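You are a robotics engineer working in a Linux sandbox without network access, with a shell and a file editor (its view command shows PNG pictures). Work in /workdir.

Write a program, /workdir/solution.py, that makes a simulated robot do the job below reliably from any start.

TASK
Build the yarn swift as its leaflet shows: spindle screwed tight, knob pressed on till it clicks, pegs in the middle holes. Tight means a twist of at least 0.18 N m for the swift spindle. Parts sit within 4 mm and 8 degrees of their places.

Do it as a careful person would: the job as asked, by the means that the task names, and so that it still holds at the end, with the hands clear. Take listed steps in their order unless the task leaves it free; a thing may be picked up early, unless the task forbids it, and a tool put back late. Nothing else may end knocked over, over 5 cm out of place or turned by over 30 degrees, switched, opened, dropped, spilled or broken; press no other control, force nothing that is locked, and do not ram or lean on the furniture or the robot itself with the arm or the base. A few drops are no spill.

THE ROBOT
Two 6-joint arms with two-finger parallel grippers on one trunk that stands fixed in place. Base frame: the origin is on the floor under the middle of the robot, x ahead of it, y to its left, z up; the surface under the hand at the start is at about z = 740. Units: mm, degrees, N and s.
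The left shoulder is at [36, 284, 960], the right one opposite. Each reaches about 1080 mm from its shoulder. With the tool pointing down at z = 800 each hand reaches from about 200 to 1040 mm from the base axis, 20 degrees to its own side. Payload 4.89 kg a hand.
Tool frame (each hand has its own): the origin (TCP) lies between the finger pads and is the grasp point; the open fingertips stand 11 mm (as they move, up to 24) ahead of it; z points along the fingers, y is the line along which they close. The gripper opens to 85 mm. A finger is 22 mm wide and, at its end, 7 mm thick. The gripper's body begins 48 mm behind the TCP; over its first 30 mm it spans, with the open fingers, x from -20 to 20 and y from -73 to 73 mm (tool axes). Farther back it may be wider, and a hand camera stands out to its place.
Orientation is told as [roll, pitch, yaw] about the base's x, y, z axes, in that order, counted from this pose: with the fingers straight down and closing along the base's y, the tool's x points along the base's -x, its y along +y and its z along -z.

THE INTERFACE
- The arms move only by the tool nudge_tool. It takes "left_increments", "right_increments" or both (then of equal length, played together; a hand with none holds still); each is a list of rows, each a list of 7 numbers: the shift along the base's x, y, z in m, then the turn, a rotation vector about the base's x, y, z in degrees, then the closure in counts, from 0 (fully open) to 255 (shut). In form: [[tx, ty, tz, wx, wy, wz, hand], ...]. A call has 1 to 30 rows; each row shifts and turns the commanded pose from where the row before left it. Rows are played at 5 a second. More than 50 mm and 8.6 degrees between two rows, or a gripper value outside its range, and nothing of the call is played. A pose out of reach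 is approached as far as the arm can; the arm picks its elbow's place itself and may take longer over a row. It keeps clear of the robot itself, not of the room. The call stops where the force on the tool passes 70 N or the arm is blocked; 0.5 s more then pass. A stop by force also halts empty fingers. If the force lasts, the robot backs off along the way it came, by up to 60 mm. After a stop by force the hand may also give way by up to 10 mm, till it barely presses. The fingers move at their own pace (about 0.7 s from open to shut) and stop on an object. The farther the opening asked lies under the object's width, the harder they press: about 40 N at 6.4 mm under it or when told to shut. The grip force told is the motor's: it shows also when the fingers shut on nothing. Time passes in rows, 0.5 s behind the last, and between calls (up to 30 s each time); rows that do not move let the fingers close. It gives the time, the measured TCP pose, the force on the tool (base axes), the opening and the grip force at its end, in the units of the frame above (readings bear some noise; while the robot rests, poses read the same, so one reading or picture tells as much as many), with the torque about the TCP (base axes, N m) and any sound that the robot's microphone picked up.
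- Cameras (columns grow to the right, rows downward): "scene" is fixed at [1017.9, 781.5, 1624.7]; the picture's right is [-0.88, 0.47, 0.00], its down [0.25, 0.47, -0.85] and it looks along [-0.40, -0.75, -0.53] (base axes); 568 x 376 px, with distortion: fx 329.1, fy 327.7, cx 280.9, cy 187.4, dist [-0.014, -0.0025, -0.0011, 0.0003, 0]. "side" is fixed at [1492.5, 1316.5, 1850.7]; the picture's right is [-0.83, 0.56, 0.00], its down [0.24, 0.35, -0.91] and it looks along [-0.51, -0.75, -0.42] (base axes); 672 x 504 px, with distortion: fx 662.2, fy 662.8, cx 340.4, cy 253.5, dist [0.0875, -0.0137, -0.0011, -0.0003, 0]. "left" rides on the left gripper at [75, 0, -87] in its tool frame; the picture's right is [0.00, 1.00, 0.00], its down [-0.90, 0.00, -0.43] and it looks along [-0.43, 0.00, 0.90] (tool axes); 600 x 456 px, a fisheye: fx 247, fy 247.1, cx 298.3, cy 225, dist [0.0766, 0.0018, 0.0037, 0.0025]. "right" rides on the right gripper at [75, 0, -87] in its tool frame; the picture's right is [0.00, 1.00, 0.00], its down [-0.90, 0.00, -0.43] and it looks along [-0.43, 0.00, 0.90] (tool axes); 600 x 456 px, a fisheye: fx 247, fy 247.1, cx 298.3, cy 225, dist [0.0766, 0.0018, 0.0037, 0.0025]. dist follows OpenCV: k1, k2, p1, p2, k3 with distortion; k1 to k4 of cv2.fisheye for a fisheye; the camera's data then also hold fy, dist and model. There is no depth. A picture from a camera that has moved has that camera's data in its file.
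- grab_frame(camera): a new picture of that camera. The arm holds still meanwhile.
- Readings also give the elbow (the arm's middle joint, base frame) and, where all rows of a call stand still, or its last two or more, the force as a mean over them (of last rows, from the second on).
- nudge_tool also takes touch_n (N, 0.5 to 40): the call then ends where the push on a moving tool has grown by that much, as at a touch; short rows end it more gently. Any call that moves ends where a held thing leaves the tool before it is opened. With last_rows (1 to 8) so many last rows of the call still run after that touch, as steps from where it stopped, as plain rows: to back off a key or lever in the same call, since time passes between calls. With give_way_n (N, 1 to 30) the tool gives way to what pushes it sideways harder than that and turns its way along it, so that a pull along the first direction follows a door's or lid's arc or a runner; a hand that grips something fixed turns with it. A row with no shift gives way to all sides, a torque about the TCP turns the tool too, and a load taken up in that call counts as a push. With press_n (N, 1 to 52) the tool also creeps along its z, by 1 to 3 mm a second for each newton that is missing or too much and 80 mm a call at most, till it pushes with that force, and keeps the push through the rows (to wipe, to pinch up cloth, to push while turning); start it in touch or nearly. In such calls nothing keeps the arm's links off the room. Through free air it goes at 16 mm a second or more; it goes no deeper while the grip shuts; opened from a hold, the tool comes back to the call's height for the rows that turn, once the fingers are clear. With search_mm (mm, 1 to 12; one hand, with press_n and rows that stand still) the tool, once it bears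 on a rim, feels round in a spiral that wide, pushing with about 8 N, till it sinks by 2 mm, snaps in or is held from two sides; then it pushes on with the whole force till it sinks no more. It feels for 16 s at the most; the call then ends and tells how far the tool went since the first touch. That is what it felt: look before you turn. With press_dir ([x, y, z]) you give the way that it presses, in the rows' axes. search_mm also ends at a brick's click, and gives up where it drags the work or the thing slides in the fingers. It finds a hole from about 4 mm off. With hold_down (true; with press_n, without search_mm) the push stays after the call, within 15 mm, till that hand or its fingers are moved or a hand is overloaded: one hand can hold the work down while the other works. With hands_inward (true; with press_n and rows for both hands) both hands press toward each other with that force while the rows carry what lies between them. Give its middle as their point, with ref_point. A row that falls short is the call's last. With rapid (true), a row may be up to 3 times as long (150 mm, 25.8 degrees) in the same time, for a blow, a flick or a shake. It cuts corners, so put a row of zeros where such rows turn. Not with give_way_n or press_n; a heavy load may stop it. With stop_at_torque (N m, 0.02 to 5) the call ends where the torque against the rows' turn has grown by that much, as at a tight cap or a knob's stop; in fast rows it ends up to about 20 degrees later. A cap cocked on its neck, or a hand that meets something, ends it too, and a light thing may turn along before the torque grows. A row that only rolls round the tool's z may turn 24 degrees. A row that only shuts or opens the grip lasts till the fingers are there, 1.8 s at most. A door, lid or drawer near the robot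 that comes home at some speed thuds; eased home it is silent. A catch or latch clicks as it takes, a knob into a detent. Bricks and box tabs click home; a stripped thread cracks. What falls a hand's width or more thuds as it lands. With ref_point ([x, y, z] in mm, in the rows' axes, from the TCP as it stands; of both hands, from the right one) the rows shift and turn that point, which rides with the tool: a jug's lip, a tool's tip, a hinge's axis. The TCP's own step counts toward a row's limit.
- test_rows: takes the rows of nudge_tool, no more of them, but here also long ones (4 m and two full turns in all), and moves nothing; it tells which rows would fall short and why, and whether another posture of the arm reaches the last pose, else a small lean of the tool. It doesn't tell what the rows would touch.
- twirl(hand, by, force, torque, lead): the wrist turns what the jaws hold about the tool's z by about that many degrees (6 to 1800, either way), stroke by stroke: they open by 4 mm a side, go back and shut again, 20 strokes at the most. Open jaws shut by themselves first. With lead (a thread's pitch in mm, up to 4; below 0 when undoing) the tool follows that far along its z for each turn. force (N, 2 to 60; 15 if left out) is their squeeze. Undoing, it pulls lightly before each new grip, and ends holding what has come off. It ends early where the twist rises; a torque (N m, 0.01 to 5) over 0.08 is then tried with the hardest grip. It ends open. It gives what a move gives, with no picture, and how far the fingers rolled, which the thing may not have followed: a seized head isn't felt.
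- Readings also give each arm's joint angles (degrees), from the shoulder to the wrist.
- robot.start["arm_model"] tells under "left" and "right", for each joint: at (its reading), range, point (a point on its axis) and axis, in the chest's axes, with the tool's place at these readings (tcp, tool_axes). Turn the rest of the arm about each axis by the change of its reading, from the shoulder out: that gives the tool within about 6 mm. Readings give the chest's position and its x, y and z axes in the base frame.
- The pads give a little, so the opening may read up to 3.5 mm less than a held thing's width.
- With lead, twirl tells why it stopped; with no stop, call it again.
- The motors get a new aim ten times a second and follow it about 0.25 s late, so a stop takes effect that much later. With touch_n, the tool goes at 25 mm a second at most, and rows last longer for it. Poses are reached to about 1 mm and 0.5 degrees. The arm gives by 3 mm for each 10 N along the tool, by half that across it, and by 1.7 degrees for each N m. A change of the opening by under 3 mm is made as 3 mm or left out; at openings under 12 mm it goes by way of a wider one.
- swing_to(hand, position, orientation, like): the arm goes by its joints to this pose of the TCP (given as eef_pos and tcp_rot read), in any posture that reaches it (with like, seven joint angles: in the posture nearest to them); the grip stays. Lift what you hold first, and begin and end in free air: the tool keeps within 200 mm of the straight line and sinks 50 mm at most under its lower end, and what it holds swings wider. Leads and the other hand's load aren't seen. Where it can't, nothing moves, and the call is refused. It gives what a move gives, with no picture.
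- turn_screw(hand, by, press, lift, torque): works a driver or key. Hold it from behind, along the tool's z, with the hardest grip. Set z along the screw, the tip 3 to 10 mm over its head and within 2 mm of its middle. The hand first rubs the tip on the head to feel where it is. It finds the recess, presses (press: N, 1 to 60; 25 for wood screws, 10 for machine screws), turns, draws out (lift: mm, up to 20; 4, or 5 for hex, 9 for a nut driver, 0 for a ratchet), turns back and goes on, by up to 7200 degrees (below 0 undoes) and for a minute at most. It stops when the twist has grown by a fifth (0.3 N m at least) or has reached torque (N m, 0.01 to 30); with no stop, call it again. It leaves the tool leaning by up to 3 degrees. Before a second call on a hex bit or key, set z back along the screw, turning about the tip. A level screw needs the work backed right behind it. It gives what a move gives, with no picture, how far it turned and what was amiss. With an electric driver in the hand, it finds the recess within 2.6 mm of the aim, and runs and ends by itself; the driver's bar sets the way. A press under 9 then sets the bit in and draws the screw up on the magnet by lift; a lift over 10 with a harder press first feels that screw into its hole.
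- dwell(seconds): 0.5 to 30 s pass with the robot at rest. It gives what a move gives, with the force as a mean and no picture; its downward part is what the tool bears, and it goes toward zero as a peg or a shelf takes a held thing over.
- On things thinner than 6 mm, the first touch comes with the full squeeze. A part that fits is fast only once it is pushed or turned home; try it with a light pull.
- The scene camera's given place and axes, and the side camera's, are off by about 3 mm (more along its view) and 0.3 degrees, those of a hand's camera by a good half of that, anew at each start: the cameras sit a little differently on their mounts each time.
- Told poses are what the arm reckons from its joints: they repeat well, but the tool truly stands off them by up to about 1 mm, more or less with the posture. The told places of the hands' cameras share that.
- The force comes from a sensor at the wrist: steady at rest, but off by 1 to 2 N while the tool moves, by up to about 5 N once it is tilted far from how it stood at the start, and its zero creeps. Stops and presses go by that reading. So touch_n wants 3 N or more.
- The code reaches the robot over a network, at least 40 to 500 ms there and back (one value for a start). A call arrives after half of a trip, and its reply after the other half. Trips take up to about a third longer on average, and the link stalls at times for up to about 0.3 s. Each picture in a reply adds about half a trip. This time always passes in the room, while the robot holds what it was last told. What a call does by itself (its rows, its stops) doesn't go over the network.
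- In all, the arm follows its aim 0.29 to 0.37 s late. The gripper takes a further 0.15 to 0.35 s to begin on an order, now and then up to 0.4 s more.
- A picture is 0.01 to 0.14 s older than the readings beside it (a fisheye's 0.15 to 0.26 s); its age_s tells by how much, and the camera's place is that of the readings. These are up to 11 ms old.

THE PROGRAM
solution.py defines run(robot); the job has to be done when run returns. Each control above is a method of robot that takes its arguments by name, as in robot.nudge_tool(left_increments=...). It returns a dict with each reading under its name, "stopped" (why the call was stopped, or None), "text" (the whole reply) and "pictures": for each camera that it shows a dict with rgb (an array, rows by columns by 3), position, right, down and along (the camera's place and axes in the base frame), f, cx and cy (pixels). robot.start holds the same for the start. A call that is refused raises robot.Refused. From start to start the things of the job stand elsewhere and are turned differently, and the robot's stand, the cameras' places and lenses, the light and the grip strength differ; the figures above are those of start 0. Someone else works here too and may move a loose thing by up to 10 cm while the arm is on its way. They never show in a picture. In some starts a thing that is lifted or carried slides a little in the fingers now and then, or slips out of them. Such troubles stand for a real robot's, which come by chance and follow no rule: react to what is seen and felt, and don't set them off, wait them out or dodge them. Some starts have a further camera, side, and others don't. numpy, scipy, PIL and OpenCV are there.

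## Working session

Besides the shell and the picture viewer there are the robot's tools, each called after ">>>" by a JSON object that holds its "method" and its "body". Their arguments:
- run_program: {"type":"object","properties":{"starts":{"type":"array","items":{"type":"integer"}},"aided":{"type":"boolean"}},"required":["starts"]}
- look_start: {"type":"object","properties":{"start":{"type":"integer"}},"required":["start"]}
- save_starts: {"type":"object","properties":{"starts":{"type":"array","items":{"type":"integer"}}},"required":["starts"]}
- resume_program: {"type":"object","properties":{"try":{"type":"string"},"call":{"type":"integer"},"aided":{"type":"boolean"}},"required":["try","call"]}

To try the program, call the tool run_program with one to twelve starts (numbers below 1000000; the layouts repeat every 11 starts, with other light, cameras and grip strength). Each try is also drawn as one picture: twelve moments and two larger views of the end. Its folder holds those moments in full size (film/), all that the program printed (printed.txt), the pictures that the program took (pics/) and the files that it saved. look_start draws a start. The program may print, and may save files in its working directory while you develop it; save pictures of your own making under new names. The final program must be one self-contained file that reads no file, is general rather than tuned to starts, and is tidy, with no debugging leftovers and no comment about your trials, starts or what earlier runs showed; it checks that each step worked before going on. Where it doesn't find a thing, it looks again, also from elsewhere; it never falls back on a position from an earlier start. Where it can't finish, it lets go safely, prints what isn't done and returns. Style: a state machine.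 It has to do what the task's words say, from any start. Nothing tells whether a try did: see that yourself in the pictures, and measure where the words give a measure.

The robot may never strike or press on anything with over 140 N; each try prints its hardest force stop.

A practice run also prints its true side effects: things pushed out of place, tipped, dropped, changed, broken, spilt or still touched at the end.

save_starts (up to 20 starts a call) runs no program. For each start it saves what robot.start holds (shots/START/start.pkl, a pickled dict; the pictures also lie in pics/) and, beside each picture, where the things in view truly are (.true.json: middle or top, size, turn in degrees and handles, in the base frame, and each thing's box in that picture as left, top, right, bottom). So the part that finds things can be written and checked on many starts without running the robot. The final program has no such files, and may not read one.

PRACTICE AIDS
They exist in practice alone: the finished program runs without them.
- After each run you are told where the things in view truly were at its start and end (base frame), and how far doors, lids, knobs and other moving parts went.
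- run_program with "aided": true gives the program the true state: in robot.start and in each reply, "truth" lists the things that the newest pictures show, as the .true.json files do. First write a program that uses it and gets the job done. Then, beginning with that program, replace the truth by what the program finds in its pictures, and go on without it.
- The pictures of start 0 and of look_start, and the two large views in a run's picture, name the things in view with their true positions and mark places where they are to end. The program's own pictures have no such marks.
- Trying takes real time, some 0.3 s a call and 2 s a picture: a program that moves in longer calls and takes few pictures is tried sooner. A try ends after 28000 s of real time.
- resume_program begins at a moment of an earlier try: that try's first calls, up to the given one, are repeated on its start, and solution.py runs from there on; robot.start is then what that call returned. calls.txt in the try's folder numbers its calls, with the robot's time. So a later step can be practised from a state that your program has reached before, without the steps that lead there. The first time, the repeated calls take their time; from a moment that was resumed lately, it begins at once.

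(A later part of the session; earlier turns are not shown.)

```bash
cd /workdir && cat src/p4.py
```

```text
# ---------------------------------------------------------------- planning

# A part taken at `grip` with the jaws `spare` wider than it, and put at `target`, on a host's point or on the table.
Move = collections.namedtuple('Move', 'part grip spare target host point', defaults=(None, None))
HOVER = 35.0
LET_GO = 11.0


def grip_at(kind, point, R):
    """The tool pose with given axes that holds a part at a point, with the fingertips clear of the table."""
    tip = fingertip(kind.width)
    pose = Pose(point - (tip - kind.depth) * R[:, 2], R)
    return pose.raised(max(0, TABLE + 1.9 - pose.out(pads(kind.width, tip).corners)[:, 2].min()))


def grips(thing, for_fitting):
    """Ways to hold a thing, as (cost, the thing's pose, tool pose). Those for fitting let it be pressed into place."""
    kind, pose = thing.kind, thing.pose
    if not kind.round:
        level = pose.R @ kind.rests[0]
        offsets = [(40, 0)] + ([] if for_fitting else [(80, 4), (kind.shape.half[0] - 17, 8)])
        for (offset, cost), end, away, lean in itertools.product(offsets, (0, 180), (0, 180), (0, 15, 30, 42, -15, -30)):
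            R = level @ about_z(end) @ tool(away, (-lean, 0))
            yield cost + abs(lean) / 4 + away / 20, pose, grip_at(kind, pose.p + offset * level @ towards(end), R)
        return
    poses = [pose] + ([pose @ Pose(R=FLIPPED)] if kind in (WASHER, ROLLER) else [])
    for pose in (p for p in poses if len(poses) == 1 or tilt(p.R[:, 2]) < 110):
        slant, point = tilt(pose.R[:, 2]), pose.out([0, 0, kind.hold])
        if slant < 20 or slant > 160:
            for yaw, lean in itertools.product(range(0, 360, 15), (0, 20, -20, 42, -42)):
                yield abs(lean) / 2, pose, grip_at(kind, point, tool(yaw, lean * towards(yaw)))
        else:
            yaw = heading(-pose.R[:, 2])
            leans = [(slant - 35, 0), (slant - 45, 4), (slant - 28, 4)] if for_fitting else [(0, 0), (25, 6), (-25, 6)]
            for (lean, cost), flip in itertools.product(leans, (0, 180)):
                if lean < 65:
                    yield cost, pose, grip_at(kind, point, tool(yaw + flip, lean * towards(yaw)))


def spokes(site, length, angles):
    """Points along lines that run out from a site at some angles."""
    return np.concatenate([site.p + np.arange(length, -1, -8)[:, None] * towards(site.yaw + a) for a in angles])


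def feet_lines(site, angles=(0, 90, 180, 270)):
    return spokes(site, 112, angles)


def arm_lines(site):
    return spokes(site, 130, (45, 135, 225, 315))


def berth(kind):
    """How far a loose part must keep from the middle lines of the swift's feet and of its arms."""
    return 26 if kind.round else 21, 35 if kind in (KNOB, ROLLER, PEG) else 0


class Scene:
    """What is known of the table: the loose parts, the things that stay put, and the swift as far as it is built."""

    def __init__(self):
        self.loose, self.fixtures, self.built = [], [], []
        self.clutter, self.inland, self.site = np.zeros((0, 3)), None, None
        self.failed_grips = []

    @property
    def things(self):
        return self.fixtures + self.built + self.loose

    def without(self, *left_out):
        return [thing for thing in self.things if thing not in left_out]

    def space(self, *left_out):
        return Space(self.without(*left_out), self.clutter)

    def part(self, kind):
        return next(thing for thing in self.built if thing.kind is kind)

    def in_block(self, thing):
        return thing.kind is PEG and tilt(thing.pose.R[:, 2]) < 20 and thing.pose.p[2] > TABLE + 20

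    def detect(self, views):
        """Find all things afresh. Gives the kinds of the parts that were not found."""
        top = Map(views).table_top()
        if top.sum() < 10000:
            return STEPS[len(self.built):]
        self.inland = Map.spacing(Map.XY[~top]) - Map.spacing(Map.XY[top])
        before, self.loose = self.fixtures, []
        self.fixtures = search(Map(views, top), [LEAFLET], []) or [t for t in before if t.kind is LEAFLET]
        plan, tall_clutter = Map(views, top, self.fixtures), not self.fixtures
        if self.built and not self.locate_swift(views):
            self.search_swift(plan)
        self.fixtures += search(plan, [BLOCK], self.things) or [t for t in before if t.kind is BLOCK]
        missing = STEPS[len(self.built):]

        def keep(found):
            self.loose += found
            for thing in found:
                missing.remove(thing.kind)

        for block in [t for t in self.fixtures if t.kind is BLOCK and PEG in missing]:
            keep(pick_out(views, [Thing(PEG, block.pose @ hole) for hole in BLOCK_HOLES], missing, self.things))
        for level, is_round in itertools.product((0, 22, 40, 60), (False, True)):
            keep(search(plan, [kind for kind in missing if kind.round == is_round], self.things, TABLE + level))
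        self.clutter = Map(views, top, self.things).clutter(280 if tall_clutter else 70)
        return missing

    def locate_swift(self, views, others=()):
        """Fit the standing and the spinning half of the swift to the views. Tells whether they bear it out."""
        for spinning in (False, True):
            members = [t for t in self.built if (t.kind in SPINNING) == spinning]
            if not members:
                continue
            origin = Pose([*self.built[0].pose.p[:2], members[0].pose.p[2]])
            group, rest, tries = Group(members, origin), self.without(*members) + list(others), []
            rocking = 1 if spinning else 0.01
            for spin in sorted(range(-42, 43, 6), key=abs):
                half = Thing(SWIFT, origin.spun(spin), group)
                fit(views, [(half, spread((4, 4, 0.2), (rocking, rocking, 4)))], rest)
                tries.append((Evidence(views, half, rest), half.pose))
                if tries[-1][0].good and tries[-1][0].edges > 0.55:
                    break
            evidence, pose = max(tries, key=lambda pair: (pair[0].good, pair[0].edges))
            if not evidence.good and (spinning or evidence.shown > 0.15) and (spinning or len(self.built) < 5):
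                return False
            for thing in members if evidence.good else ():
                thing.pose = pose @ origin.inv() @ thing.pose
        self.site = Pose([*self.built[0].pose.p[:2], TABLE], about_z(self.built[0].pose.yaw))
        return True

    def search_swift(self, plan):
        """Look for the swift where it is no longer in its place."""
        places = [thing.pose for thing in self.built]
        for pose in plan.candidates(LOWER_FOOT, UPRIGHT, TABLE, self.fixtures, 4) + [places[0]]:
            for thing, place in zip(self.built, places):
                thing.pose = pose @ places[0].inv() @ place
            if self.locate_swift(plan.views):
                return

    def choose_site(self):
        """Pick the place and turn for the swift that has room, is in reach, and has the fewest parts in its way."""
        centres = Map.XY[::4, ::4].reshape(-1, 2)
        centres = centres[(norm(centres - SHOULDER[:2]) < 830) & (self.inland[Map.cells(centres)] > 70)]
        standing = Map.spacing(self.clutter, *[t.skin for t in self.fixtures])
        tall = Map.spacing(self.clutter, *[t.skin for t in self.things if t.kind is LEAFLET or self.in_block(t)])
        parts = [(t, Map.spacing(t.skin)) for t in self.loose if t.kind is not LOWER_FOOT and not self.in_block(t)]
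        foot = next(t for t in self.loose if t.kind is LOWER_FOOT)
        best = []
        for yaw in range(0, 180, 5):
            site = Pose(R=about_z(yaw))
            lower, feet, arms = (Map.cells(centres[:, None] + X[:, :2])
                                 for X in (feet_lines(site, (0, 180)), feet_lines(site), arm_lines(site)))
            margin = np.min([standing[feet].min(1) - 17, tall[arms].min(1) - 18, self.inland[feet].min(1) - 6], 0)
            cost = 0.02 * norm(centres - foot.pose.p[:2]) + 0.01 * abs(wrap(yaw - foot.pose.yaw, 180))
            for thing, spacing in parts:
                from_feet, from_arms = berth(thing.kind)
                room = spacing[lower if thing.kind is UPPER_FOOT else feet].min(1) - from_feet
                if thing.kind.round:
                    room = np.minimum(room, spacing[arms].min(1) - from_arms if from_arms else room)
                    cost += np.where(room < 4, 14, np.maximum(0, 14 - room) / 2)
                else:
                    margin = np.minimum(margin, room + 4)
            far = norm(centres[:, None] + spokes(site, 90, (45, 135, 225, 315))[:, :2] - SHOULDER[:2]).max(1)
            cost += np.maximum(0, 24 - margin) ** 2 / 8 + np.maximum(0, far - 850) ** 2 / 80 + 1000 * (margin < 4)
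            best += [(cost[i], Pose([*centres[i], TABLE], about_z(yaw))) for i in np.argsort(cost)[:1]]
        cost, self.site = min(best, key=lambda pair: pair[0], default=(1000, None))
        if cost >= 1000:
            raise Setback('there is no room to build the swift')

    def in_the_way(self, thing):
        spacing, (from_feet, from_arms) = Map.spacing(thing.skin), berth(thing.kind)
        return thing.kind.round and not self.in_block(thing) and (
            spacing[Map.cells(feet_lines(self.site))].min() < from_feet
            or spacing[Map.cells(arm_lines(self.site))].min() < from_arms)

    def seat(self, kind, host, point, R):
        """The pose of a part on its host, with its axes as near to R as the seat allows."""
        if host is None:
            p, yaw, period = self.site.p + kind.shape.half[2] * UP, self.site.yaw, 180
        else:
            p = vec(*host.pose.out(point)[:2], SEATS[kind].z)
            yaw, period = (self.site.yaw + 45, 90) if kind is LOWER_ARM else (host.pose.yaw + 90, 180)
        if kind.round:
            return Pose(p, stood_up(R))
        return Pose(p, about_z(heading(R[:, 0]) + wrap(yaw - heading(R[:, 0]), period)) @ kind.rests[0])

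    def free_seats(self, kind):
        if kind not in SEATS:
            return [(None, None)]
        return [(host, point) for host in self.built if host.kind in SEATS[kind].hosts for point in SEATS[kind].points
                if all(norm((t.pose.p - host.pose.out(point))[:2]) > 20 for t in self.built if t.kind is kind)]

    def usable_grips(self, part, space, for_fitting, roll):
        """The grips that have room, cheapest first, as (cost, the part's pose, tool pose, spare opening)."""
        usable = []
        for cost, pose, grip in grips(part, for_fitting):
            posture = Posture(grip)
            for spare, extra in ((16, 0), (8, 6)) if posture.spare > 4 else ():
                room = space.access(grip, part.kind.width, spare, HOVER)
                if room > 0:
                    cost += extra + 1.5 * (Space.PLENTY - room) + max(0, 25 - posture.spare) / 3
                    cost += abs(posture.roll - roll) / 90 + abs(posture.roll) / 60
                    cost += 8 * sum(norm(grip.p - g.p) + norm(turn_of(grip.R @ g.R.T)) < 30 for g in self.failed_grips)
                    usable.append((cost, pose, grip, spare))
                    break
        return sorted(usable, key=lambda option: option[0])

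    def plan_fitting(self, part, space, roll=0.0):
        """The best move that takes a part straight to a seat, or None."""
        kind, best = part.kind, (math.inf, None)
        rise = (SEATS[kind].lead if kind in SEATS else 0) + 14
        seats = [(host, point, self.space(part, host) if kind in (SPINDLE, WASHER) else space)
                 for host, point in self.free_seats(kind)]
        for cost, pose, grip, spare in self.usable_grips(part, space, True, roll)[:12]:
            if cost >= best[0] or (kind.round and tilt(pose.R[:, 2]) > 135):
                continue
            grip_roll = Posture(grip).roll
            for (host, point, around), spin in itertools.product(seats, range(0, 360, 15 if kind.round else 90)):
                target = self.seat(kind, host, point, about_z(spin) @ pose.R)
                there = target @ pose.inv() @ grip
                posture = Posture(there)
                total = cost + abs(posture.roll - grip_roll) / 60 + max(0, 40 - posture.spare) / 4
                if total < best[0]:
                    room = around.access(there, kind.width, LET_GO, rise)
                    total += (Space.PLENTY - room) / 2
                    if room > 0 and total < best[0]:
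                        best = total, Move(part, grip, spare, target, host, point)
        return best[1]

    def spots(self, part):
        """Free places on the table for a part, best first."""
        kind, R = part.kind, part.pose.R
        if not kind.round:
            turns = [about_z(part.pose.yaw + a) @ kind.rests[0] for a in range(-90, 90, 10)]
        elif tilt(R[:, 2]) < 20 or (tilt(R[:, 2]) > 160 and kind is not KNOB):
            turns = [stood_up(R) if tilt(R[:, 2]) < 20 else FLIPPED]
        else:
            level = about_z(heading(R[:, 2])) @ turn([0, 90 - tilt(R[:, 2]), 0]) @ about_z(-heading(R[:, 2])) @ R
            turns = [about_z(a) @ level for a in range(-180, 180, 30)]
        spacing = Map.spacing(self.clutter, *[t.skin for t in self.without(part)])
        from_feet, from_arms = berth(kind)
        spacing = np.minimum(spacing, Map.spacing(feet_lines(self.site)) - from_feet + 8)
        spacing = np.minimum(spacing, Map.spacing(arm_lines(self.site)) - from_arms + 8) if from_arms else spacing
        centres = Map.XY[::6, ::6].reshape(-1, 2)
        centres = centres[(norm(centres - SHOULDER[:2]) < 960) & (self.inland[Map.cells(centres)] > 45)]
        spots = []
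        for axes in turns:
            skin = kind.shape.skin @ axes.T
            cells = Map.cells(centres[:, None] + skin[::5, :2])
            room = spacing[cells].min(1)
            cost = norm(centres - part.pose.p[:2]) / 15 + norm(turn_of(axes @ R.T)) / 20 + np.maximum(0, 34 - room) / 1.5
            cost += np.maximum(0, norm(centres - SHOULDER[:2]) - 860) / 6 + np.maximum(0, 40 - self.inland[cells].min(1)) / 8
            spots += [(cost[i], (*centres[i], TABLE - skin[:, 2].min()), axes) for i in np.flatnonzero(room > 13)]
        return [Pose(p, axes) for _, p, axes in sorted(spots, key=lambda spot: spot[0])[:400]]

    def plan_shift(self, part, space, roll, to_fit):
        """The best move that puts a part on a free spot, or None. If asked, it must be ready to be fitted from there."""
        kind, options = part.kind, self.usable_grips(part, space, False, roll)
        for spot in self.spots(part) if options else ():
            if to_fit and not self.usable_grips(Thing(kind, spot), space, True, roll):
                continue
            for _, pose, grip, spare in options[:40]:
                for spin in sorted(range(-180, 180, 30), key=abs) if tilt(spot.R[:, 2]) < 20 and kind.round else (0,):
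                    target = spot.spun(spin) @ part.pose.inv() @ pose
                    if space.access((target @ pose.inv() @ grip).raised(0.5), kind.width, LET_GO, HOVER) > 3:
                        return Move(part, grip, spare, target), pose
        return None

    def plan_drag(self, bar, space):
        """Where the shut fingers can press on a far bar's nearer end and draw it in: (tool pose, shift), or None."""
        ends = [bar.pose.out([side * (bar.shape.half[0] - 14), 0, 0]) for side in (-1, 1)]
        point = min(ends, key=lambda p: norm(p - SHOULDER)) + bar.shape.half[2] * UP
        corners, way = pads(0, fingertip(0)).corners, outward(point)
        free = Map.spacing(self.clutter, *[t.skin for t in self.without(bar)])
        pull = max([0] + [d for d in range(15, 76, 10) if free[Map.cells(point - np.arange(d + 1)[:, None] * way)].min() > 24])
        for lean, twist in itertools.product((20, 30, 40, 47), (0, 160, -160)) if pull else ():
            R = tool(heading(way) + twist, lean * way)
            tips = corners @ R.T
            pose = Pose(point - tips[tips[:, 2] < tips[:, 2].min() + 3].mean(0), R)
            if all(space.access(pose.moved(-d * way), 0, 0, 20) > 0 for d in (0, pull / 2, pull)):
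                return pose, -pull * way
        return None

    def viewpoint(self, point, distance, yaw):
        """A tool pose from which the camera sees a point from above, turned as near to a yaw as there is room for."""
        space, screens = self.space(), [t for t in self.fixtures if t.kind is LEAFLET]
        for back, lean, twist in itertools.product((0, 50, 100), (0, 15, 30, 45), (0, 45, -45, 90, -90, 135, -135, 180)):
            R = tool(yaw + twist, lean * outward(point))
            eye = point - (distance + back) * R @ vec(-0.25, 0, 0.97)
            pose = Pose(eye - R @ CAMERA, R)
            hidden = any(t.shape.hides(t.pose.into([point]), t.pose.into(eye), 25)[0] for t in screens)
            if pose.p[2] > TABLE + 135 and not hidden and Posture(pose).spare > 12 and space.room(pose, OPEN) > 10:
                return pose
        raise Setback('there is no place to look from')
```

```bash
cd /workdir && cat dev/t1.py dev/t2.py dev/lay.py dev/mont.py && cat dev/m0.py && cat dev/e6.py && ls runs | tail -30
```

```text
import sys,pickle,time; sys.path.insert(0,'/workdir/dev'); import lay,mont
for p in ('p1','p2'): exec(open(f'/workdir/src/{p}.py').read())
np.set_printoptions(precision=1,suppress=True,linewidth=200)
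DOWN=np.diag([-1.,1,-1])
def load(f,mount=Pose()):
    pic,o=pickle.load(open(f,'rb'))
    tool=Pose(o['left_eef_pos'],Rotation.from_euler('xyz',o['left_tcp_rot'],degrees=True).as_matrix()@DOWN); g=o['left_finger_gap']/2
    tip=float(np.interp(2*g, [0, 18.5, 28.3, 38.4, 52.5, 68.5, 85.3], [24.5, 24.5, 23.9, 23, 21, 17, 11.1]))
    v=View(pic,mount,Thing(None,tool,Boxes([((-11,s*g,tip-45),(11,s*(g+8),tip)) for s in (-1,1)]))); v.rgb=pic['rgb']; return v
PAL=dict(table=(60,160,60),blue=(255,0,0),red=(0,0,255),grey=(230,230,230),brass=(0,255,255),black=(40,40,40)); PAL['light wood']=(120,190,240); PAL['dark wood']=(30,60,130)
def labels(v):
    im=sum(v.shares[k][...,None]*np.array(c) for k,c in PAL.items())+(1-sum(v.shares.values()))[...,None]*np.array((255,0,255))
    im[~v.usable]*=.4
    return im.astype(np.uint8)
def draw(view, things, scale=3, others=()):
    im = cv2.resize(np.clip(np.asarray(view.rgb)[:, :, ::-1] * 1.2, 0, 255).astype(np.uint8), None, fx=scale, fy=scale, interpolation=cv2.INTER_CUBIC)
    for t in things:
        X,g,off,st=view.edges(t,[o for o in list(things)+list(others) if o is not t],2)
        if len(X):
          for u,ok in zip(view.project(X),(np.abs(off)<1.1)&(st>.15)): cv2.circle(im, tuple(int(round(a)) for a in ((u + .5) * scale - .5) * 16), 14, (0, 255, 255) if ok else (255,0,255), -1, cv2.LINE_AA, 4)
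    return im
def crop(view,things,scale=3,half=(110,70),others=()):
    u=view.project(things[0].pose.p); im=draw(view,things,scale,others)
    return cv2.getRectSubPix(im,(2*half[0]*scale,2*half[1]*scale),tuple(float(a) for a in u*scale))
exec(open('/workdir/dev/t1.py').read().split("if __name__")[0])
def err(t,tr):
    key={'lower foot':'lower','upper foot':'upper','lower arm':'arm','upper arm':'arm','peg block':'block','peg':'swift peg'}.get(t.kind.name,t.kind.name)
    c=[x for x in tr if key in x['name']]
    if not c: return '-'
    sk=t.skin; mid=t.pose.out((t.shape.skin.max(0)+t.shape.skin.min(0))/2)
    if t.kind is LEAFLET: mid=t.pose.p+about_z(t.pose.yaw)@vec(0,96.5,0)
    x=min(c,key=lambda x:norm(vec(*x['centre'][:2])-mid[:2]))
    return f"{mid[:2]-x['centre'][:2]}"+(f" yaw {wrap(t.pose.yaw-x['yaw'],180):.1f} tilt {x['tilt']}" if not t.kind.round else '')
for n in map(int,sys.argv[1:]):
    t0=time.time(); tr=lay.truth(n)
    views=[load(f'/workdir/runs/017_start{n}/v{k}.pkl') for k in range(6)]
    top=Map(views).table_top()
    known=search(Map(views,top),[LEAFLET],[]); plan=Map(views,top,known); t1=time.time()
    for w in ([LOWER_ARM,UPPER_ARM],[LOWER_FOOT,UPPER_FOOT],[BLOCK],[ROLLER]*4,[SPINDLE,WASHER,KNOB]): known+=search(plan,w,known)
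    t2=time.time()
    for b in [t for t in known if t.kind is BLOCK]:
        known+=pick_out(views,[Thing(PEG,b.pose@h) for h in BLOCK_HOLES],[PEG]*4,known)
    c=Map(views,top,known).clutter(); print('clutter',len(c),c[c[:,0]<1100][::4,:2].tolist()[:8])
    print('start',n,len(known),f'{t1-t0:.1f} {t2-t1:.1f} {time.time()-t2:.1f}')
    for t in known:
        e=Evidence(views,t,known)
        if len(sys.argv)<4 or e.edges<.6 or t.kind is LEAFLET: print(f'  {t.kind.name:11s}',t.pose.p,round(tilt(t.pose.R[:,2])),err(t,tr),f'shown {e.shown:.1f} col {e.colour:.2f} bare {e.bare:.2f} edges {e.edges:.2f} votes {e.votes}')
import json,glob,sys,cv2,numpy as np,math
def truth(n):
    seen=[]
    for f in glob.glob(f'/workdir/shots/{n}/pics/*.true.json'):
        for t in json.load(open(f))['things']:
            if not any(s['name']==t['name'] and s['centre']==t['centre'] for s in seen): seen.append(t)
    return seen
if __name__=='__main__':
    ims=[]
    for n in [0,1,2,3,4,5,6,7,8,31,10,42]:
        im=np.full((500,480,3),255,np.uint8)
        P=lambda x,y:(int((400-y)*.5),int((1200-x)*.5))
        for x in range(300,1200,100): cv2.line(im,P(x,400),P(x,-560),(225,225,225)); cv2.putText(im,str(x),P(x,400),0,.35,(0,0,0))
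        for y in range(-500,400,100): cv2.line(im,P(200,y),P(1200,y),(225,225,225) if y else (150,150,150))
        for s in (1,-1): cv2.circle(im,P(60,420*s),int(926*.5),(0,180,0) if s>0 else (0,150,255))
        for t in truth(n):
            x,y,_=t['centre']; a=math.radians(t['yaw']); l,w,_=t['size']; u=np.array([math.cos(a),math.sin(a)]); v=np.array([-u[1],u[0]])
            col={'lower':(0,0,120),'upper':(60,60,60),'washer':(170,170,170),'arm':(60,170,220),'roller':(220,80,0),'spindle':(0,200,200),'knob':(0,0,255),'leaflet':(200,0,200),'block':(40,100,180),'peg':(0,60,100)}
            c=[v_ for k,v_ in col.items() if k in t['name']][0]
            if 'spindle' in t['name']: l,w=30,67
            pts=np.array([P(*(np.array([x,y])+i*u*l/2+j*v*w/2)) for i,j in ((1,1),(1,-1),(-1,-1),(-1,1))])
            cv2.polylines(im,[pts],True,c,2)
        cv2.putText(im,str(n),(420,30),0,.8,(0,0,0),2); ims.append(im)
    cv2.imwrite('/tmp/m.png',np.vstack([np.hstack(ims[i:i+4]) for i in (0,4,8)]))
import sys, cv2, numpy as np
def mont(files, cols, w=None, out='/tmp/m.png', labels=None):
    ims=[cv2.imread(f) if isinstance(f,str) else f for f in files]
    if w: ims=[cv2.resize(i,(w,int(i.shape[0]*w/i.shape[1])),interpolation=cv2.INTER_AREA if w<i.shape[1] else cv2.INTER_CUBIC) for i in ims]
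    H=max(i.shape[0] for i in ims); W=max(i.shape[1] for i in ims)
    rows=(len(ims)+cols-1)//cols
    M=np.zeros((rows*H,cols*W,3),np.uint8)
    for k,i in enumerate(ims):
        r,c=divmod(k,cols); M[r*H:r*H+i.shape[0],c*W:c*W+i.shape[1]]=i
        l=labels[k] if labels else (files[k][-28:] if isinstance(files[k],str) else str(k))
        cv2.putText(M,l,(c*W+3,r*H+14),cv2.FONT_HERSHEY_SIMPLEX,0.45,(0,255,255),1)
    cv2.imwrite(out,M)
if __name__=='__main__':
    mont(sys.argv[3:],int(sys.argv[1]),int(sys.argv[2]) or None)

import pickle
DOWN = np.diag([-1.0, 1.0, -1.0])
def tool_R(yaw, lean=(0, 0)):
    return turn([-lean[1], lean[0], 0]).T @ about_z(yaw) @ DOWN
def split_R(R):
    z = R[:, 2]
    h = math.hypot(z[0], z[1])
    lean = z[:2] / max(h, 1e-9) * math.degrees(math.atan2(h, -z[2]))
    Y = turn([-lean[1], lean[0], 0]) @ R @ DOWN
    return math.degrees(math.atan2(Y[1, 0], Y[0, 0])), lean
def wrap(a, period=360.0): return (a + period / 2) % period - period / 2
def tip_reach(gap): return float(np.interp(gap, [0, 10, 18.5, 28.3, 38.4, 52.5, 68.5, 85.3], [24.3, 24.6, 24.5, 23.9, 23, 21, 17, 11.1]))
def counts(gap): return float(np.clip(255 * (1 - gap / 85.3), 0, 255))

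def joints(side, pose):
    m = vec(1, side, 1)
    p, x, z = pose.p * m, pose.R[:, 0] * m, pose.R[:, 2] * m
    w = p - 242 * z - vec(60, 420, 960)
    q1 = math.atan2(-w[1], w[0]) - math.asin(min(1, 134 / math.hypot(w[0], w[1])))
    e, n = vec(math.cos(q1), -math.sin(q1), 0), vec(math.sin(q1), math.cos(q1), 0)
    u = unit(np.cross(z, n))
    r, h = (w - 100 * u) @ e, (w - 100 * u)[2]
    d = math.hypot(r, h)
    q3 = math.acos(np.clip((d * d - 425 ** 2 - 392 ** 2) / (2 * 425 * 392), -1, 1))
    q2 = math.atan2(r, h) - math.atan2(392 * math.sin(q3), 425 + 392 * math.cos(q3))
    q4 = q2 + q3 + math.pi / 2 - math.atan2(u @ e, u[2])
    q6 = math.atan2(np.cross(u, x) @ z, -u @ x)
    return np.degrees([q1, q2, q3, q4, math.acos(-z @ n), q6]), 817 - d

class Arm:
    def __init__(self, rig, name):
        self.rig, self.name, self.side = rig, name, 1 if name == 'left' else -1
        self.aim, self.closure = self.pose, (0 if self.gap > 84 else 255 if self.read('gripper_force') > 5 else counts(self.gap))
        self.mount, self.zoom = Pose(), 1.0
    def read(self, key): return self.rig.last[f'{self.name}_{key}']
    @property
    def pose(self): return Pose(self.read('eef_pos'), Rotation.from_euler('xyz', self.read('tcp_rot'), degrees=True).as_matrix() @ DOWN)
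    @property
    def gap(self): return self.read('finger_gap')
    @property
    def force(self): return vec(*self.read('force'))
    def way(self, a, b, step=45.0, spin=8.0):
        (ya, la), (yb, lb) = split_R(a.R), split_R(b.R)
        qa, qb = joints(self.side, a)[0], joints(self.side, b)[0]
        need = self.side * ((qb[5] - qb[0]) - (qa[5] - qa[0]))
        dy = need + wrap(yb - ya - need)
        n = max(1, math.ceil(np.linalg.norm(b.p - a.p) / step), math.ceil((abs(dy) + np.linalg.norm(lb - la)) / spin))
        return [Pose(a.p + (b.p - a.p) * t, tool_R(ya + dy * t, la + (lb - la) * t)) for t in np.arange(1, n + 1) / n]
    def play(self, poses, **opt):
        for i in range(0, len(poses), 30):
            rows = []
            for q in poses[i:i + 30]:
                rows.append([float(v) for v in (*((q.p - self.aim.p) / 1000), *turn_of(q.R @ self.aim.R.T), self.closure)])
                self.aim = q
            o = self.rig.call('nudge_tool', **{self.name + '_increments': rows}, **opt)
            if o['stopped'] or 'press_n' in opt or np.linalg.norm(self.pose.p - self.aim.p) > 5:
                self.aim = self.pose
            if o['stopped']: break
        return o
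    def go(self, *goals, step=45.0, rest=0, **opt):
        poses, a = [], self.aim
        for b in goals:
            poses += self.way(a, b, step); a = b
        return self.play(poses + [a] * rest, **opt)
    def settle(self, goal, tol=0.55):
        self.go(goal)
        for _ in range(3):
            e, w = goal.p - self.pose.p, turn_of(goal.R @ self.pose.R.T)
            if np.abs(e).max() < tol and np.abs(w).max() < .35: break
            e = np.sign(e) * np.maximum(np.abs(e) - .2, 0); w = np.sign(w) * np.maximum(np.abs(w) - .15, 0)
            self.aim = Pose(goal.p - e, turn(-w) @ goal.R)
            self.go(goal)
    def shift(self, d, **opt): return self.go(Pose(self.aim.p + d, self.aim.R), **opt)
    def grip(self, gap):
        self.closure = counts(gap)
        return self.play([self.aim] * 2)
    def look(self, name=None):
        self.play([self.aim])
        pic = self.rig.robot.grab_frame(camera=self.name)['pictures'][self.name]
        v = View(pic); v.cam = v.told @ self.mount; v.f = v.f * self.zoom; v.tool = self.pose
        dark=(v.rgb.max(2)<55)&(v.rgb.max(2)-v.rgb.min(2)<14); dark[:235]=0
        v.blocked=cv2.dilate(cv2.morphologyEx(dark.astype(np.uint8),cv2.MORPH_OPEN,np.ones((7,7))),np.ones((9,9)))
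        if name:
            pickle.dump((pic, {k: x for k, x in self.rig.last.items() if k != 'pictures'}), open(name + '.pkl', 'wb'))
        return v
    def say(self, tag):
        o = self.rig.last
        extra = [l for l in o['text'].split('\n') if not l.startswith(('left_', 'right_', 'chest', 't:', 'left joints', 'right joints'))]
        print(tag, o['t'], self.read('eef_pos'), self.read('tcp_rot'), 'F', self.read('force'), 'M', self.read('moment'), 'gap', self.gap, self.read('gripper_force'), '|', ' / '.join(extra)[:400])

class Rig:
    def __init__(self, robot):
        self.robot, self.last = robot, robot.start
        self.left, self.right = Arm(self, 'left'), Arm(self, 'right')
    def call(self, name, **k):
        self.last = getattr(self.robot, name)(**k)
        return self.last
FLAT=[5,5,.3,.01,.01,3]; FL=turn([180,0,0])
np.set_printoptions(precision=2,suppress=True,linewidth=200)
def show(name,v,items): cv2.imwrite(name+'.jpg',draw(v,[(SHAPES[k],p) for k,p in items],2))
def refine(h,name,*items,sig=FLAT,reaches=(7,5,3,2,1.5,1.5)):
    v=h.look(name)
    poses,q,_,_,rms=fit([(SHAPES[i[0]],i[1],i[2] if len(i)>2 else sig) for i in items],[v],reaches)
    for i,p,qq in zip(items,poses,q): print('  ',name,i[0],p.p,round(p.yaw,2),'moved',p.p-i[1].p,turn_of(p.R@i[1].R.T),'q',round(qq,2))
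    show(name,v,[(i[0],p) for i,p in zip(items,poses)])
    return poses if len(poses)>1 else poses[0]
def T(x,y,z,yaw,lean=(0,0)): return Pose([x,y,z],tool_R(yaw,lean))
def up(p,d): return Pose(p.p+d*UP,p.R)
def tr(r,*names):
    print('    truth',' | '.join(f"{t['name']} {t['centre']} {t['yaw']} {t['tilt']} {t['foot_top_z']}" for t in r.last.get('truth',[]) if any(n in t['name'] for n in names)))
def run(robot):
    r=Rig(robot); h=r.left
    for a in (r.right,r.left): a.shift(UP*(1120-a.aim.p[2]))
    r.right.go(T(450,-620,1200,0))
    h.closure=255
    h.go(T(880,100,1000,0,(20,0))); h.look('a'); h.play([h.aim])
    def far():
        return max([t for t in r.last['truth'] if 'arm' in t['name']],key=lambda t:t['centre'][0])
    for k,(press,pull) in enumerate([(4,30),(7,30)]):
        t=far(); print(t)
        u=about_z(t['yaw'])[:,0]; u=u*np.sign(u[1])
        c=vec(*t['centre'][:2],756)+u*125
        d=unit(c[:2]-vec(60,420))
        R=tool_R(math.degrees(math.atan2(d[1],d[0]))+180,d*40)
        corner=vec(-11,0,24.3)
        g=Pose(c-R@corner,R); print(g.p,joints(1,g),joints(1,up(g,15)),R[:,0])
        h.go(Pose(g.p+vec(*(-d*60),80),R),up(g,15)); h.say('above'); h.look(f'b{k}')
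        h.shift(UP*-22,step=3,touch_n=3); h.say('touch')
        h.go(Pose(h.aim.p+vec(*(-d*pull),0),h.aim.R),step=6,press_n=press,press_dir=[0,0,-1]); h.say('drag')
        h.shift(UP*25); h.look(f'c{k}'); h.play([h.aim]); print(far())
002_start0
003_start0
004_start0
005_start0
006_start4
007_start4
008_start4
009_start4
010_start4
011_start4
013_start4
014_start4
015_start4
016_start4
017_start0
017_start1
017_start10
017_start12
017_start2
017_start3
017_start31
017_start4
017_start5
017_start6
017_start7
017_start8
018_start0
018_start6
```

View /workdir/start0/pics/000_scene.png

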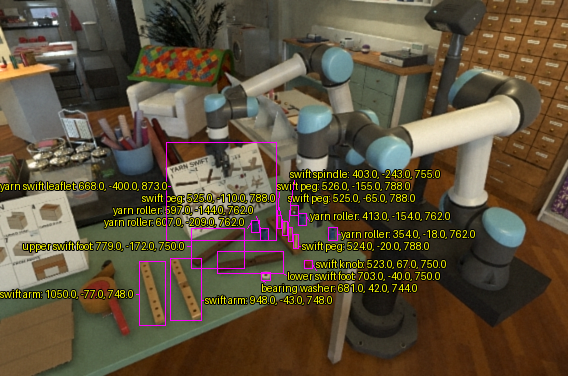

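```bash
cd /workdir && for f in e2 e3 e4 e5; do echo "#### $f"; cat dev/$f.py; done; ls runs/016_start4 runs/016_start4/pics | head -50
```

```text
#### e2
def axis_R(a):
    a=unit(vec(*a)); x=unit(np.cross([0,0,1.],a)) if abs(a[2])<.99 else vec(1,0,0)
    return np.array([x,np.cross(a,x),a]).T
def run(robot):
    r=Rig(robot); h=r.left; h.mount=Pose([1.92,-.1,-1.63],turn([.01,.3,-.08])) 
    sp=Pose([410.3,-87.6,754.7],axis_R(-about_z(82)[:,0]))
    SS=[4,4,.3,.01,.01,4]
    h.grip(50)
    sp=refine(h,'s1',('spindle',sp,SS))
    yaw=math.degrees(math.atan2(sp.R[1,2],sp.R[0,2]))
    g=T(sp.p[0],sp.p[1],768,yaw)
    h.go(up(h.aim,20),up(g,35)); sp=refine(h,'s2',('spindle',sp,SS)); yaw=math.degrees(math.atan2(sp.R[1,2],sp.R[0,2])); g=T(sp.p[0],sp.p[1],768,yaw)
    h.settle(up(g,20)); h.settle(g); h.grip(0); h.say('gripped')
    sp=refine(h,'s3',('spindle',sp,SS)); rel=h.pose.inv()@sp
    h.shift(UP*20); h.go(T(500,-70,788,0)); h.shift(UP*-24,step=2,touch_n=4); h.say('laid'); sp=h.pose@rel; h.grip(50); h.shift(UP*40)
    sp=refine(h,'s4',('spindle',sp,SS))
    def tilted(sp,back=0):
        s=-sp.R[:2,2]; R=tool_R(math.degrees(math.atan2(-s[1],-s[0])),unit(s)*55)
        return Pose(sp.p-R[:,2]*(17+back),R)
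    h.go(up(h.aim,30),up(tilted(sp),45)); h.say('tilt'); print(h.read('joint angles'))
    sp=refine(h,'s5',('spindle',sp,SS))
    h.settle(up(tilted(sp),20)); h.settle(tilted(sp)); h.say('at'); h.grip(0); h.say('gripped')
    sp=refine(h,'s6',('spindle',sp,[2,2,1,2,2,2])); rel=h.pose.inv()@sp; print(rel.p,rel.R[:,2])
    h.shift(UP*70)
    sp=refine(h,'s7',('spindle',h.pose@rel,[2,2,1,2,2,2])); rel=h.pose.inv()@sp; print(rel.p,rel.R[:,2])
    low=Pose([671.15,18.16,750],about_z(113.15)); upp=Pose(low.p,about_z(24)@FL)
    R=tool_R(-20,about_z(-20)[:2,0]*35)
    def goal(z):
        a=R@rel.R[:,2]; R2=turn(np.degrees(np.cross(a,UP)))@R
        return Pose(vec(upp.p[0],upp.p[1],z)-R2@rel.p,R2)
    h.go(goal(830)); h.settle(goal(795)); h.say('over'); print(h.read('joint angles'))
    sp,upp,low=refine(h,'s8',('spindle',h.pose@rel,[1,1,1,1,1,1]),('foot',upp,[3,3,1,.1,.1,1]),('foot',low,[3,3,1,.1,.1,1])); rel=h.pose.inv()@sp; print(rel.p,rel.R[:,2])
    h.settle(goal(787)); print('err',h.pose.p-goal(787).p)
    h.shift(UP*-20,step=1,touch_n=5); h.say('down'); print('hub',(h.pose@rel).p)
    v=h.look('s9'); show('s9',v,[])
#### e3
def run(robot):
    r=Rig(robot); h=r.left; h.mount=Pose([1.92,-.1,-1.63],turn([.01,.3,-.08])) 
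    def st(tag):
        t={x['name']:x for x in r.last['truth']}
        print(tag,r.last['t'],'z',h.pose.p[2],'yaw',round(split_R(h.pose.R)[0],1),'F',h.force,'M',h.read('moment'),'gap',h.gap,'foot',t['upper swift foot']['yaw'],'rel',wrap(t['swift spindle']['yaw']-t['upper swift foot']['yaw']),(r.last['stopped'] or '')[:70], [l for l in r.last['text'].split('\n') if 'sound' in l or 'hear' in l])
    def roll(a,n,rest=0,**k):
        ps=[Pose(h.aim.p,h.aim.R@about_z(a*(i+1))) for i in range(n)]
        return h.play(ps+[ps[-1]]*rest,**k)
    def regrip(z=790):
        h.grip(40); h.go(T(671.9,16.7,z,h.aim.yaw-180)); h.grip(0); st('grip')
    h.go(T(671.9,16.7,790,100)); h.grip(0); st('grip')
    for k in range(3): roll(2,2); st('free+')
    for k in range(4): roll(-2,2); st('free-')
    regrip()
    for k in range(4): roll(-2,2,press_n=12); st('p12-')
    regrip()
    for k in range(3): roll(-2,2); st('free-')
    for k in range(12): roll(2,2); st('free+')
    for p in (6,10,15):
        regrip()
        for k in range(4): roll(2,2,press_n=p); st(f'p{p}+')
    regrip()
    for t in (.2,.26,.32):
        roll(2,15,press_n=14,stop_at_torque=t); st(f'stop{t}'); regrip()
#### e4
def truth_of(r,name,near):
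    c=[t for t in r.last['truth'] if name in t['name']]
    return min(c,key=lambda t:np.linalg.norm(vec(*t['centre'][:2])-near[:2]))
def pick(r,h,kind,p,grasp,open_,tag,hover=40,sig=FLAT):
    g=grasp(p); h.closure=counts(open_)
    h.go(Pose([*h.aim.p[:2],900],h.aim.R),Pose([*g.p[:2],900],g.R),up(g,hover))
    p=refine(h,tag+'0',(kind,p,sig)); g=grasp(p)
    h.settle(up(g,hover-10)); h.go(g); h.settle(g); h.grip(0); h.say('gripped')
    p=refine(h,tag+'1',(kind,p,sig)); return h.pose.inv()@p
def insert(r,h,kind,rel,target,items,above,tag,press=10,tries=3):
    goal=lambda:target(items)@rel.inv()
    h.go(Pose([*h.aim.p[:2],goal().p[2]+above+25],h.aim.R),up(goal(),above+25)); h.settle(up(goal(),above+8))
    ps=refine(h,tag+'2',(kind,h.pose@rel,[2,2,.2,.3,.3,.5]),*items); rel=h.pose.inv()@ps[0]; items=[(i[0],p,*i[2:]) for i,p in zip(items,ps[1:])]
    h.settle(up(goal(),above)); print('err',h.pose.p-goal().p,turn_of(h.pose.R@goal().R.T))
    h.shift(UP*-(above+3),step=4,touch_n=5); h.say('down'); print('err',h.pose.p-goal().p)
    for k in range(tries):
        if h.pose.p[2]-goal().p[2]<1.5: break
        h.play([h.aim]*2,press_n=press,search_mm=3); h.say('search'); print('err',h.pose.p-goal().p)
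    return items


def run(robot):
    r=Rig(robot); h=r.left; h.mount=Pose([1.92,-.1,-1.63],turn([.01,.3,-.08])) 
    h.closure=255; h.go(T(672.8,18.6,900,30)); h.settle(T(672.8,18.6,855,30)); h.look('k4')
    h.shift(UP*-12,step=2,touch_n=5); h.say('touch')
    for p in (20,26,32,38,44,50):
        o=h.play([h.aim]*4,press_n=p); h.say(f'press{p}'); tr(r,'knob')
        if 'click' in o['text']: print(o['text']); break
    h.shift(UP*6); h.shift(UP*-10,step=2,touch_n=5); h.say('touch')
    h.shift(UP*40); h.look('k5'); h.play([h.aim]); tr(r,'knob','arm')
    base=[('arm',Pose([672.8,18.6,792],about_z(-16)@FL),[3,3,.1,.3,.3,3]),('arm',Pose([672.8,18.6,792],about_z(-106)),[3,3,.1,.3,.3,3]),('peg',Pose([697,105,800]),[3,3,.1,.3,.3,.01])]
    rel=pick(r,h,'roller',Pose([531,144,762.5]),lambda p:T(*p.p[:2],790,110),48,'o')
    base=insert(r,h,'roller',rel,lambda it:Pose([*it[2][1].p[:2],825.5]),base,62,'o')
    h.grip(45); h.shift(UP*60); h.look('o3'); h.play([h.aim]); tr(r,'arm','peg','roller')
#### e5
def run(robot):
    r=Rig(robot); h=r.left
    for a in (r.right,r.left): a.shift(UP*(1120-a.aim.p[2]))
    r.right.go(T(450,-620,1200,0))
    for k,(x,y,lean) in enumerate([(440,130,0),(440,-130,0),(680,-100,0),(860,-70,25),(900,130,20),(700,130,0)]):
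        d=unit(vec(x-60,y-420))
        g=T(x,y,1060,0,(lean,0)); h.go(g); h.look(f'v{k}'); print(k,joints(1,g)[1],h.pose.p-g.p)
runs/016_start4:
calls.txt
film
film.png
k4.pkl
k5.pkl
o0.jpg
o0.pkl
o1.jpg
o1.pkl
o2.jpg
o2.pkl
o3.pkl
pics
printed.txt
solution.py

runs/016_start4/pics:
324_left.json
324_left.png
337_left.json
337_left.png
341_left.json
341_left.png
348_left.json
348_left.png
352_left.json
352_left.png
359_left.json
359_left.png
```

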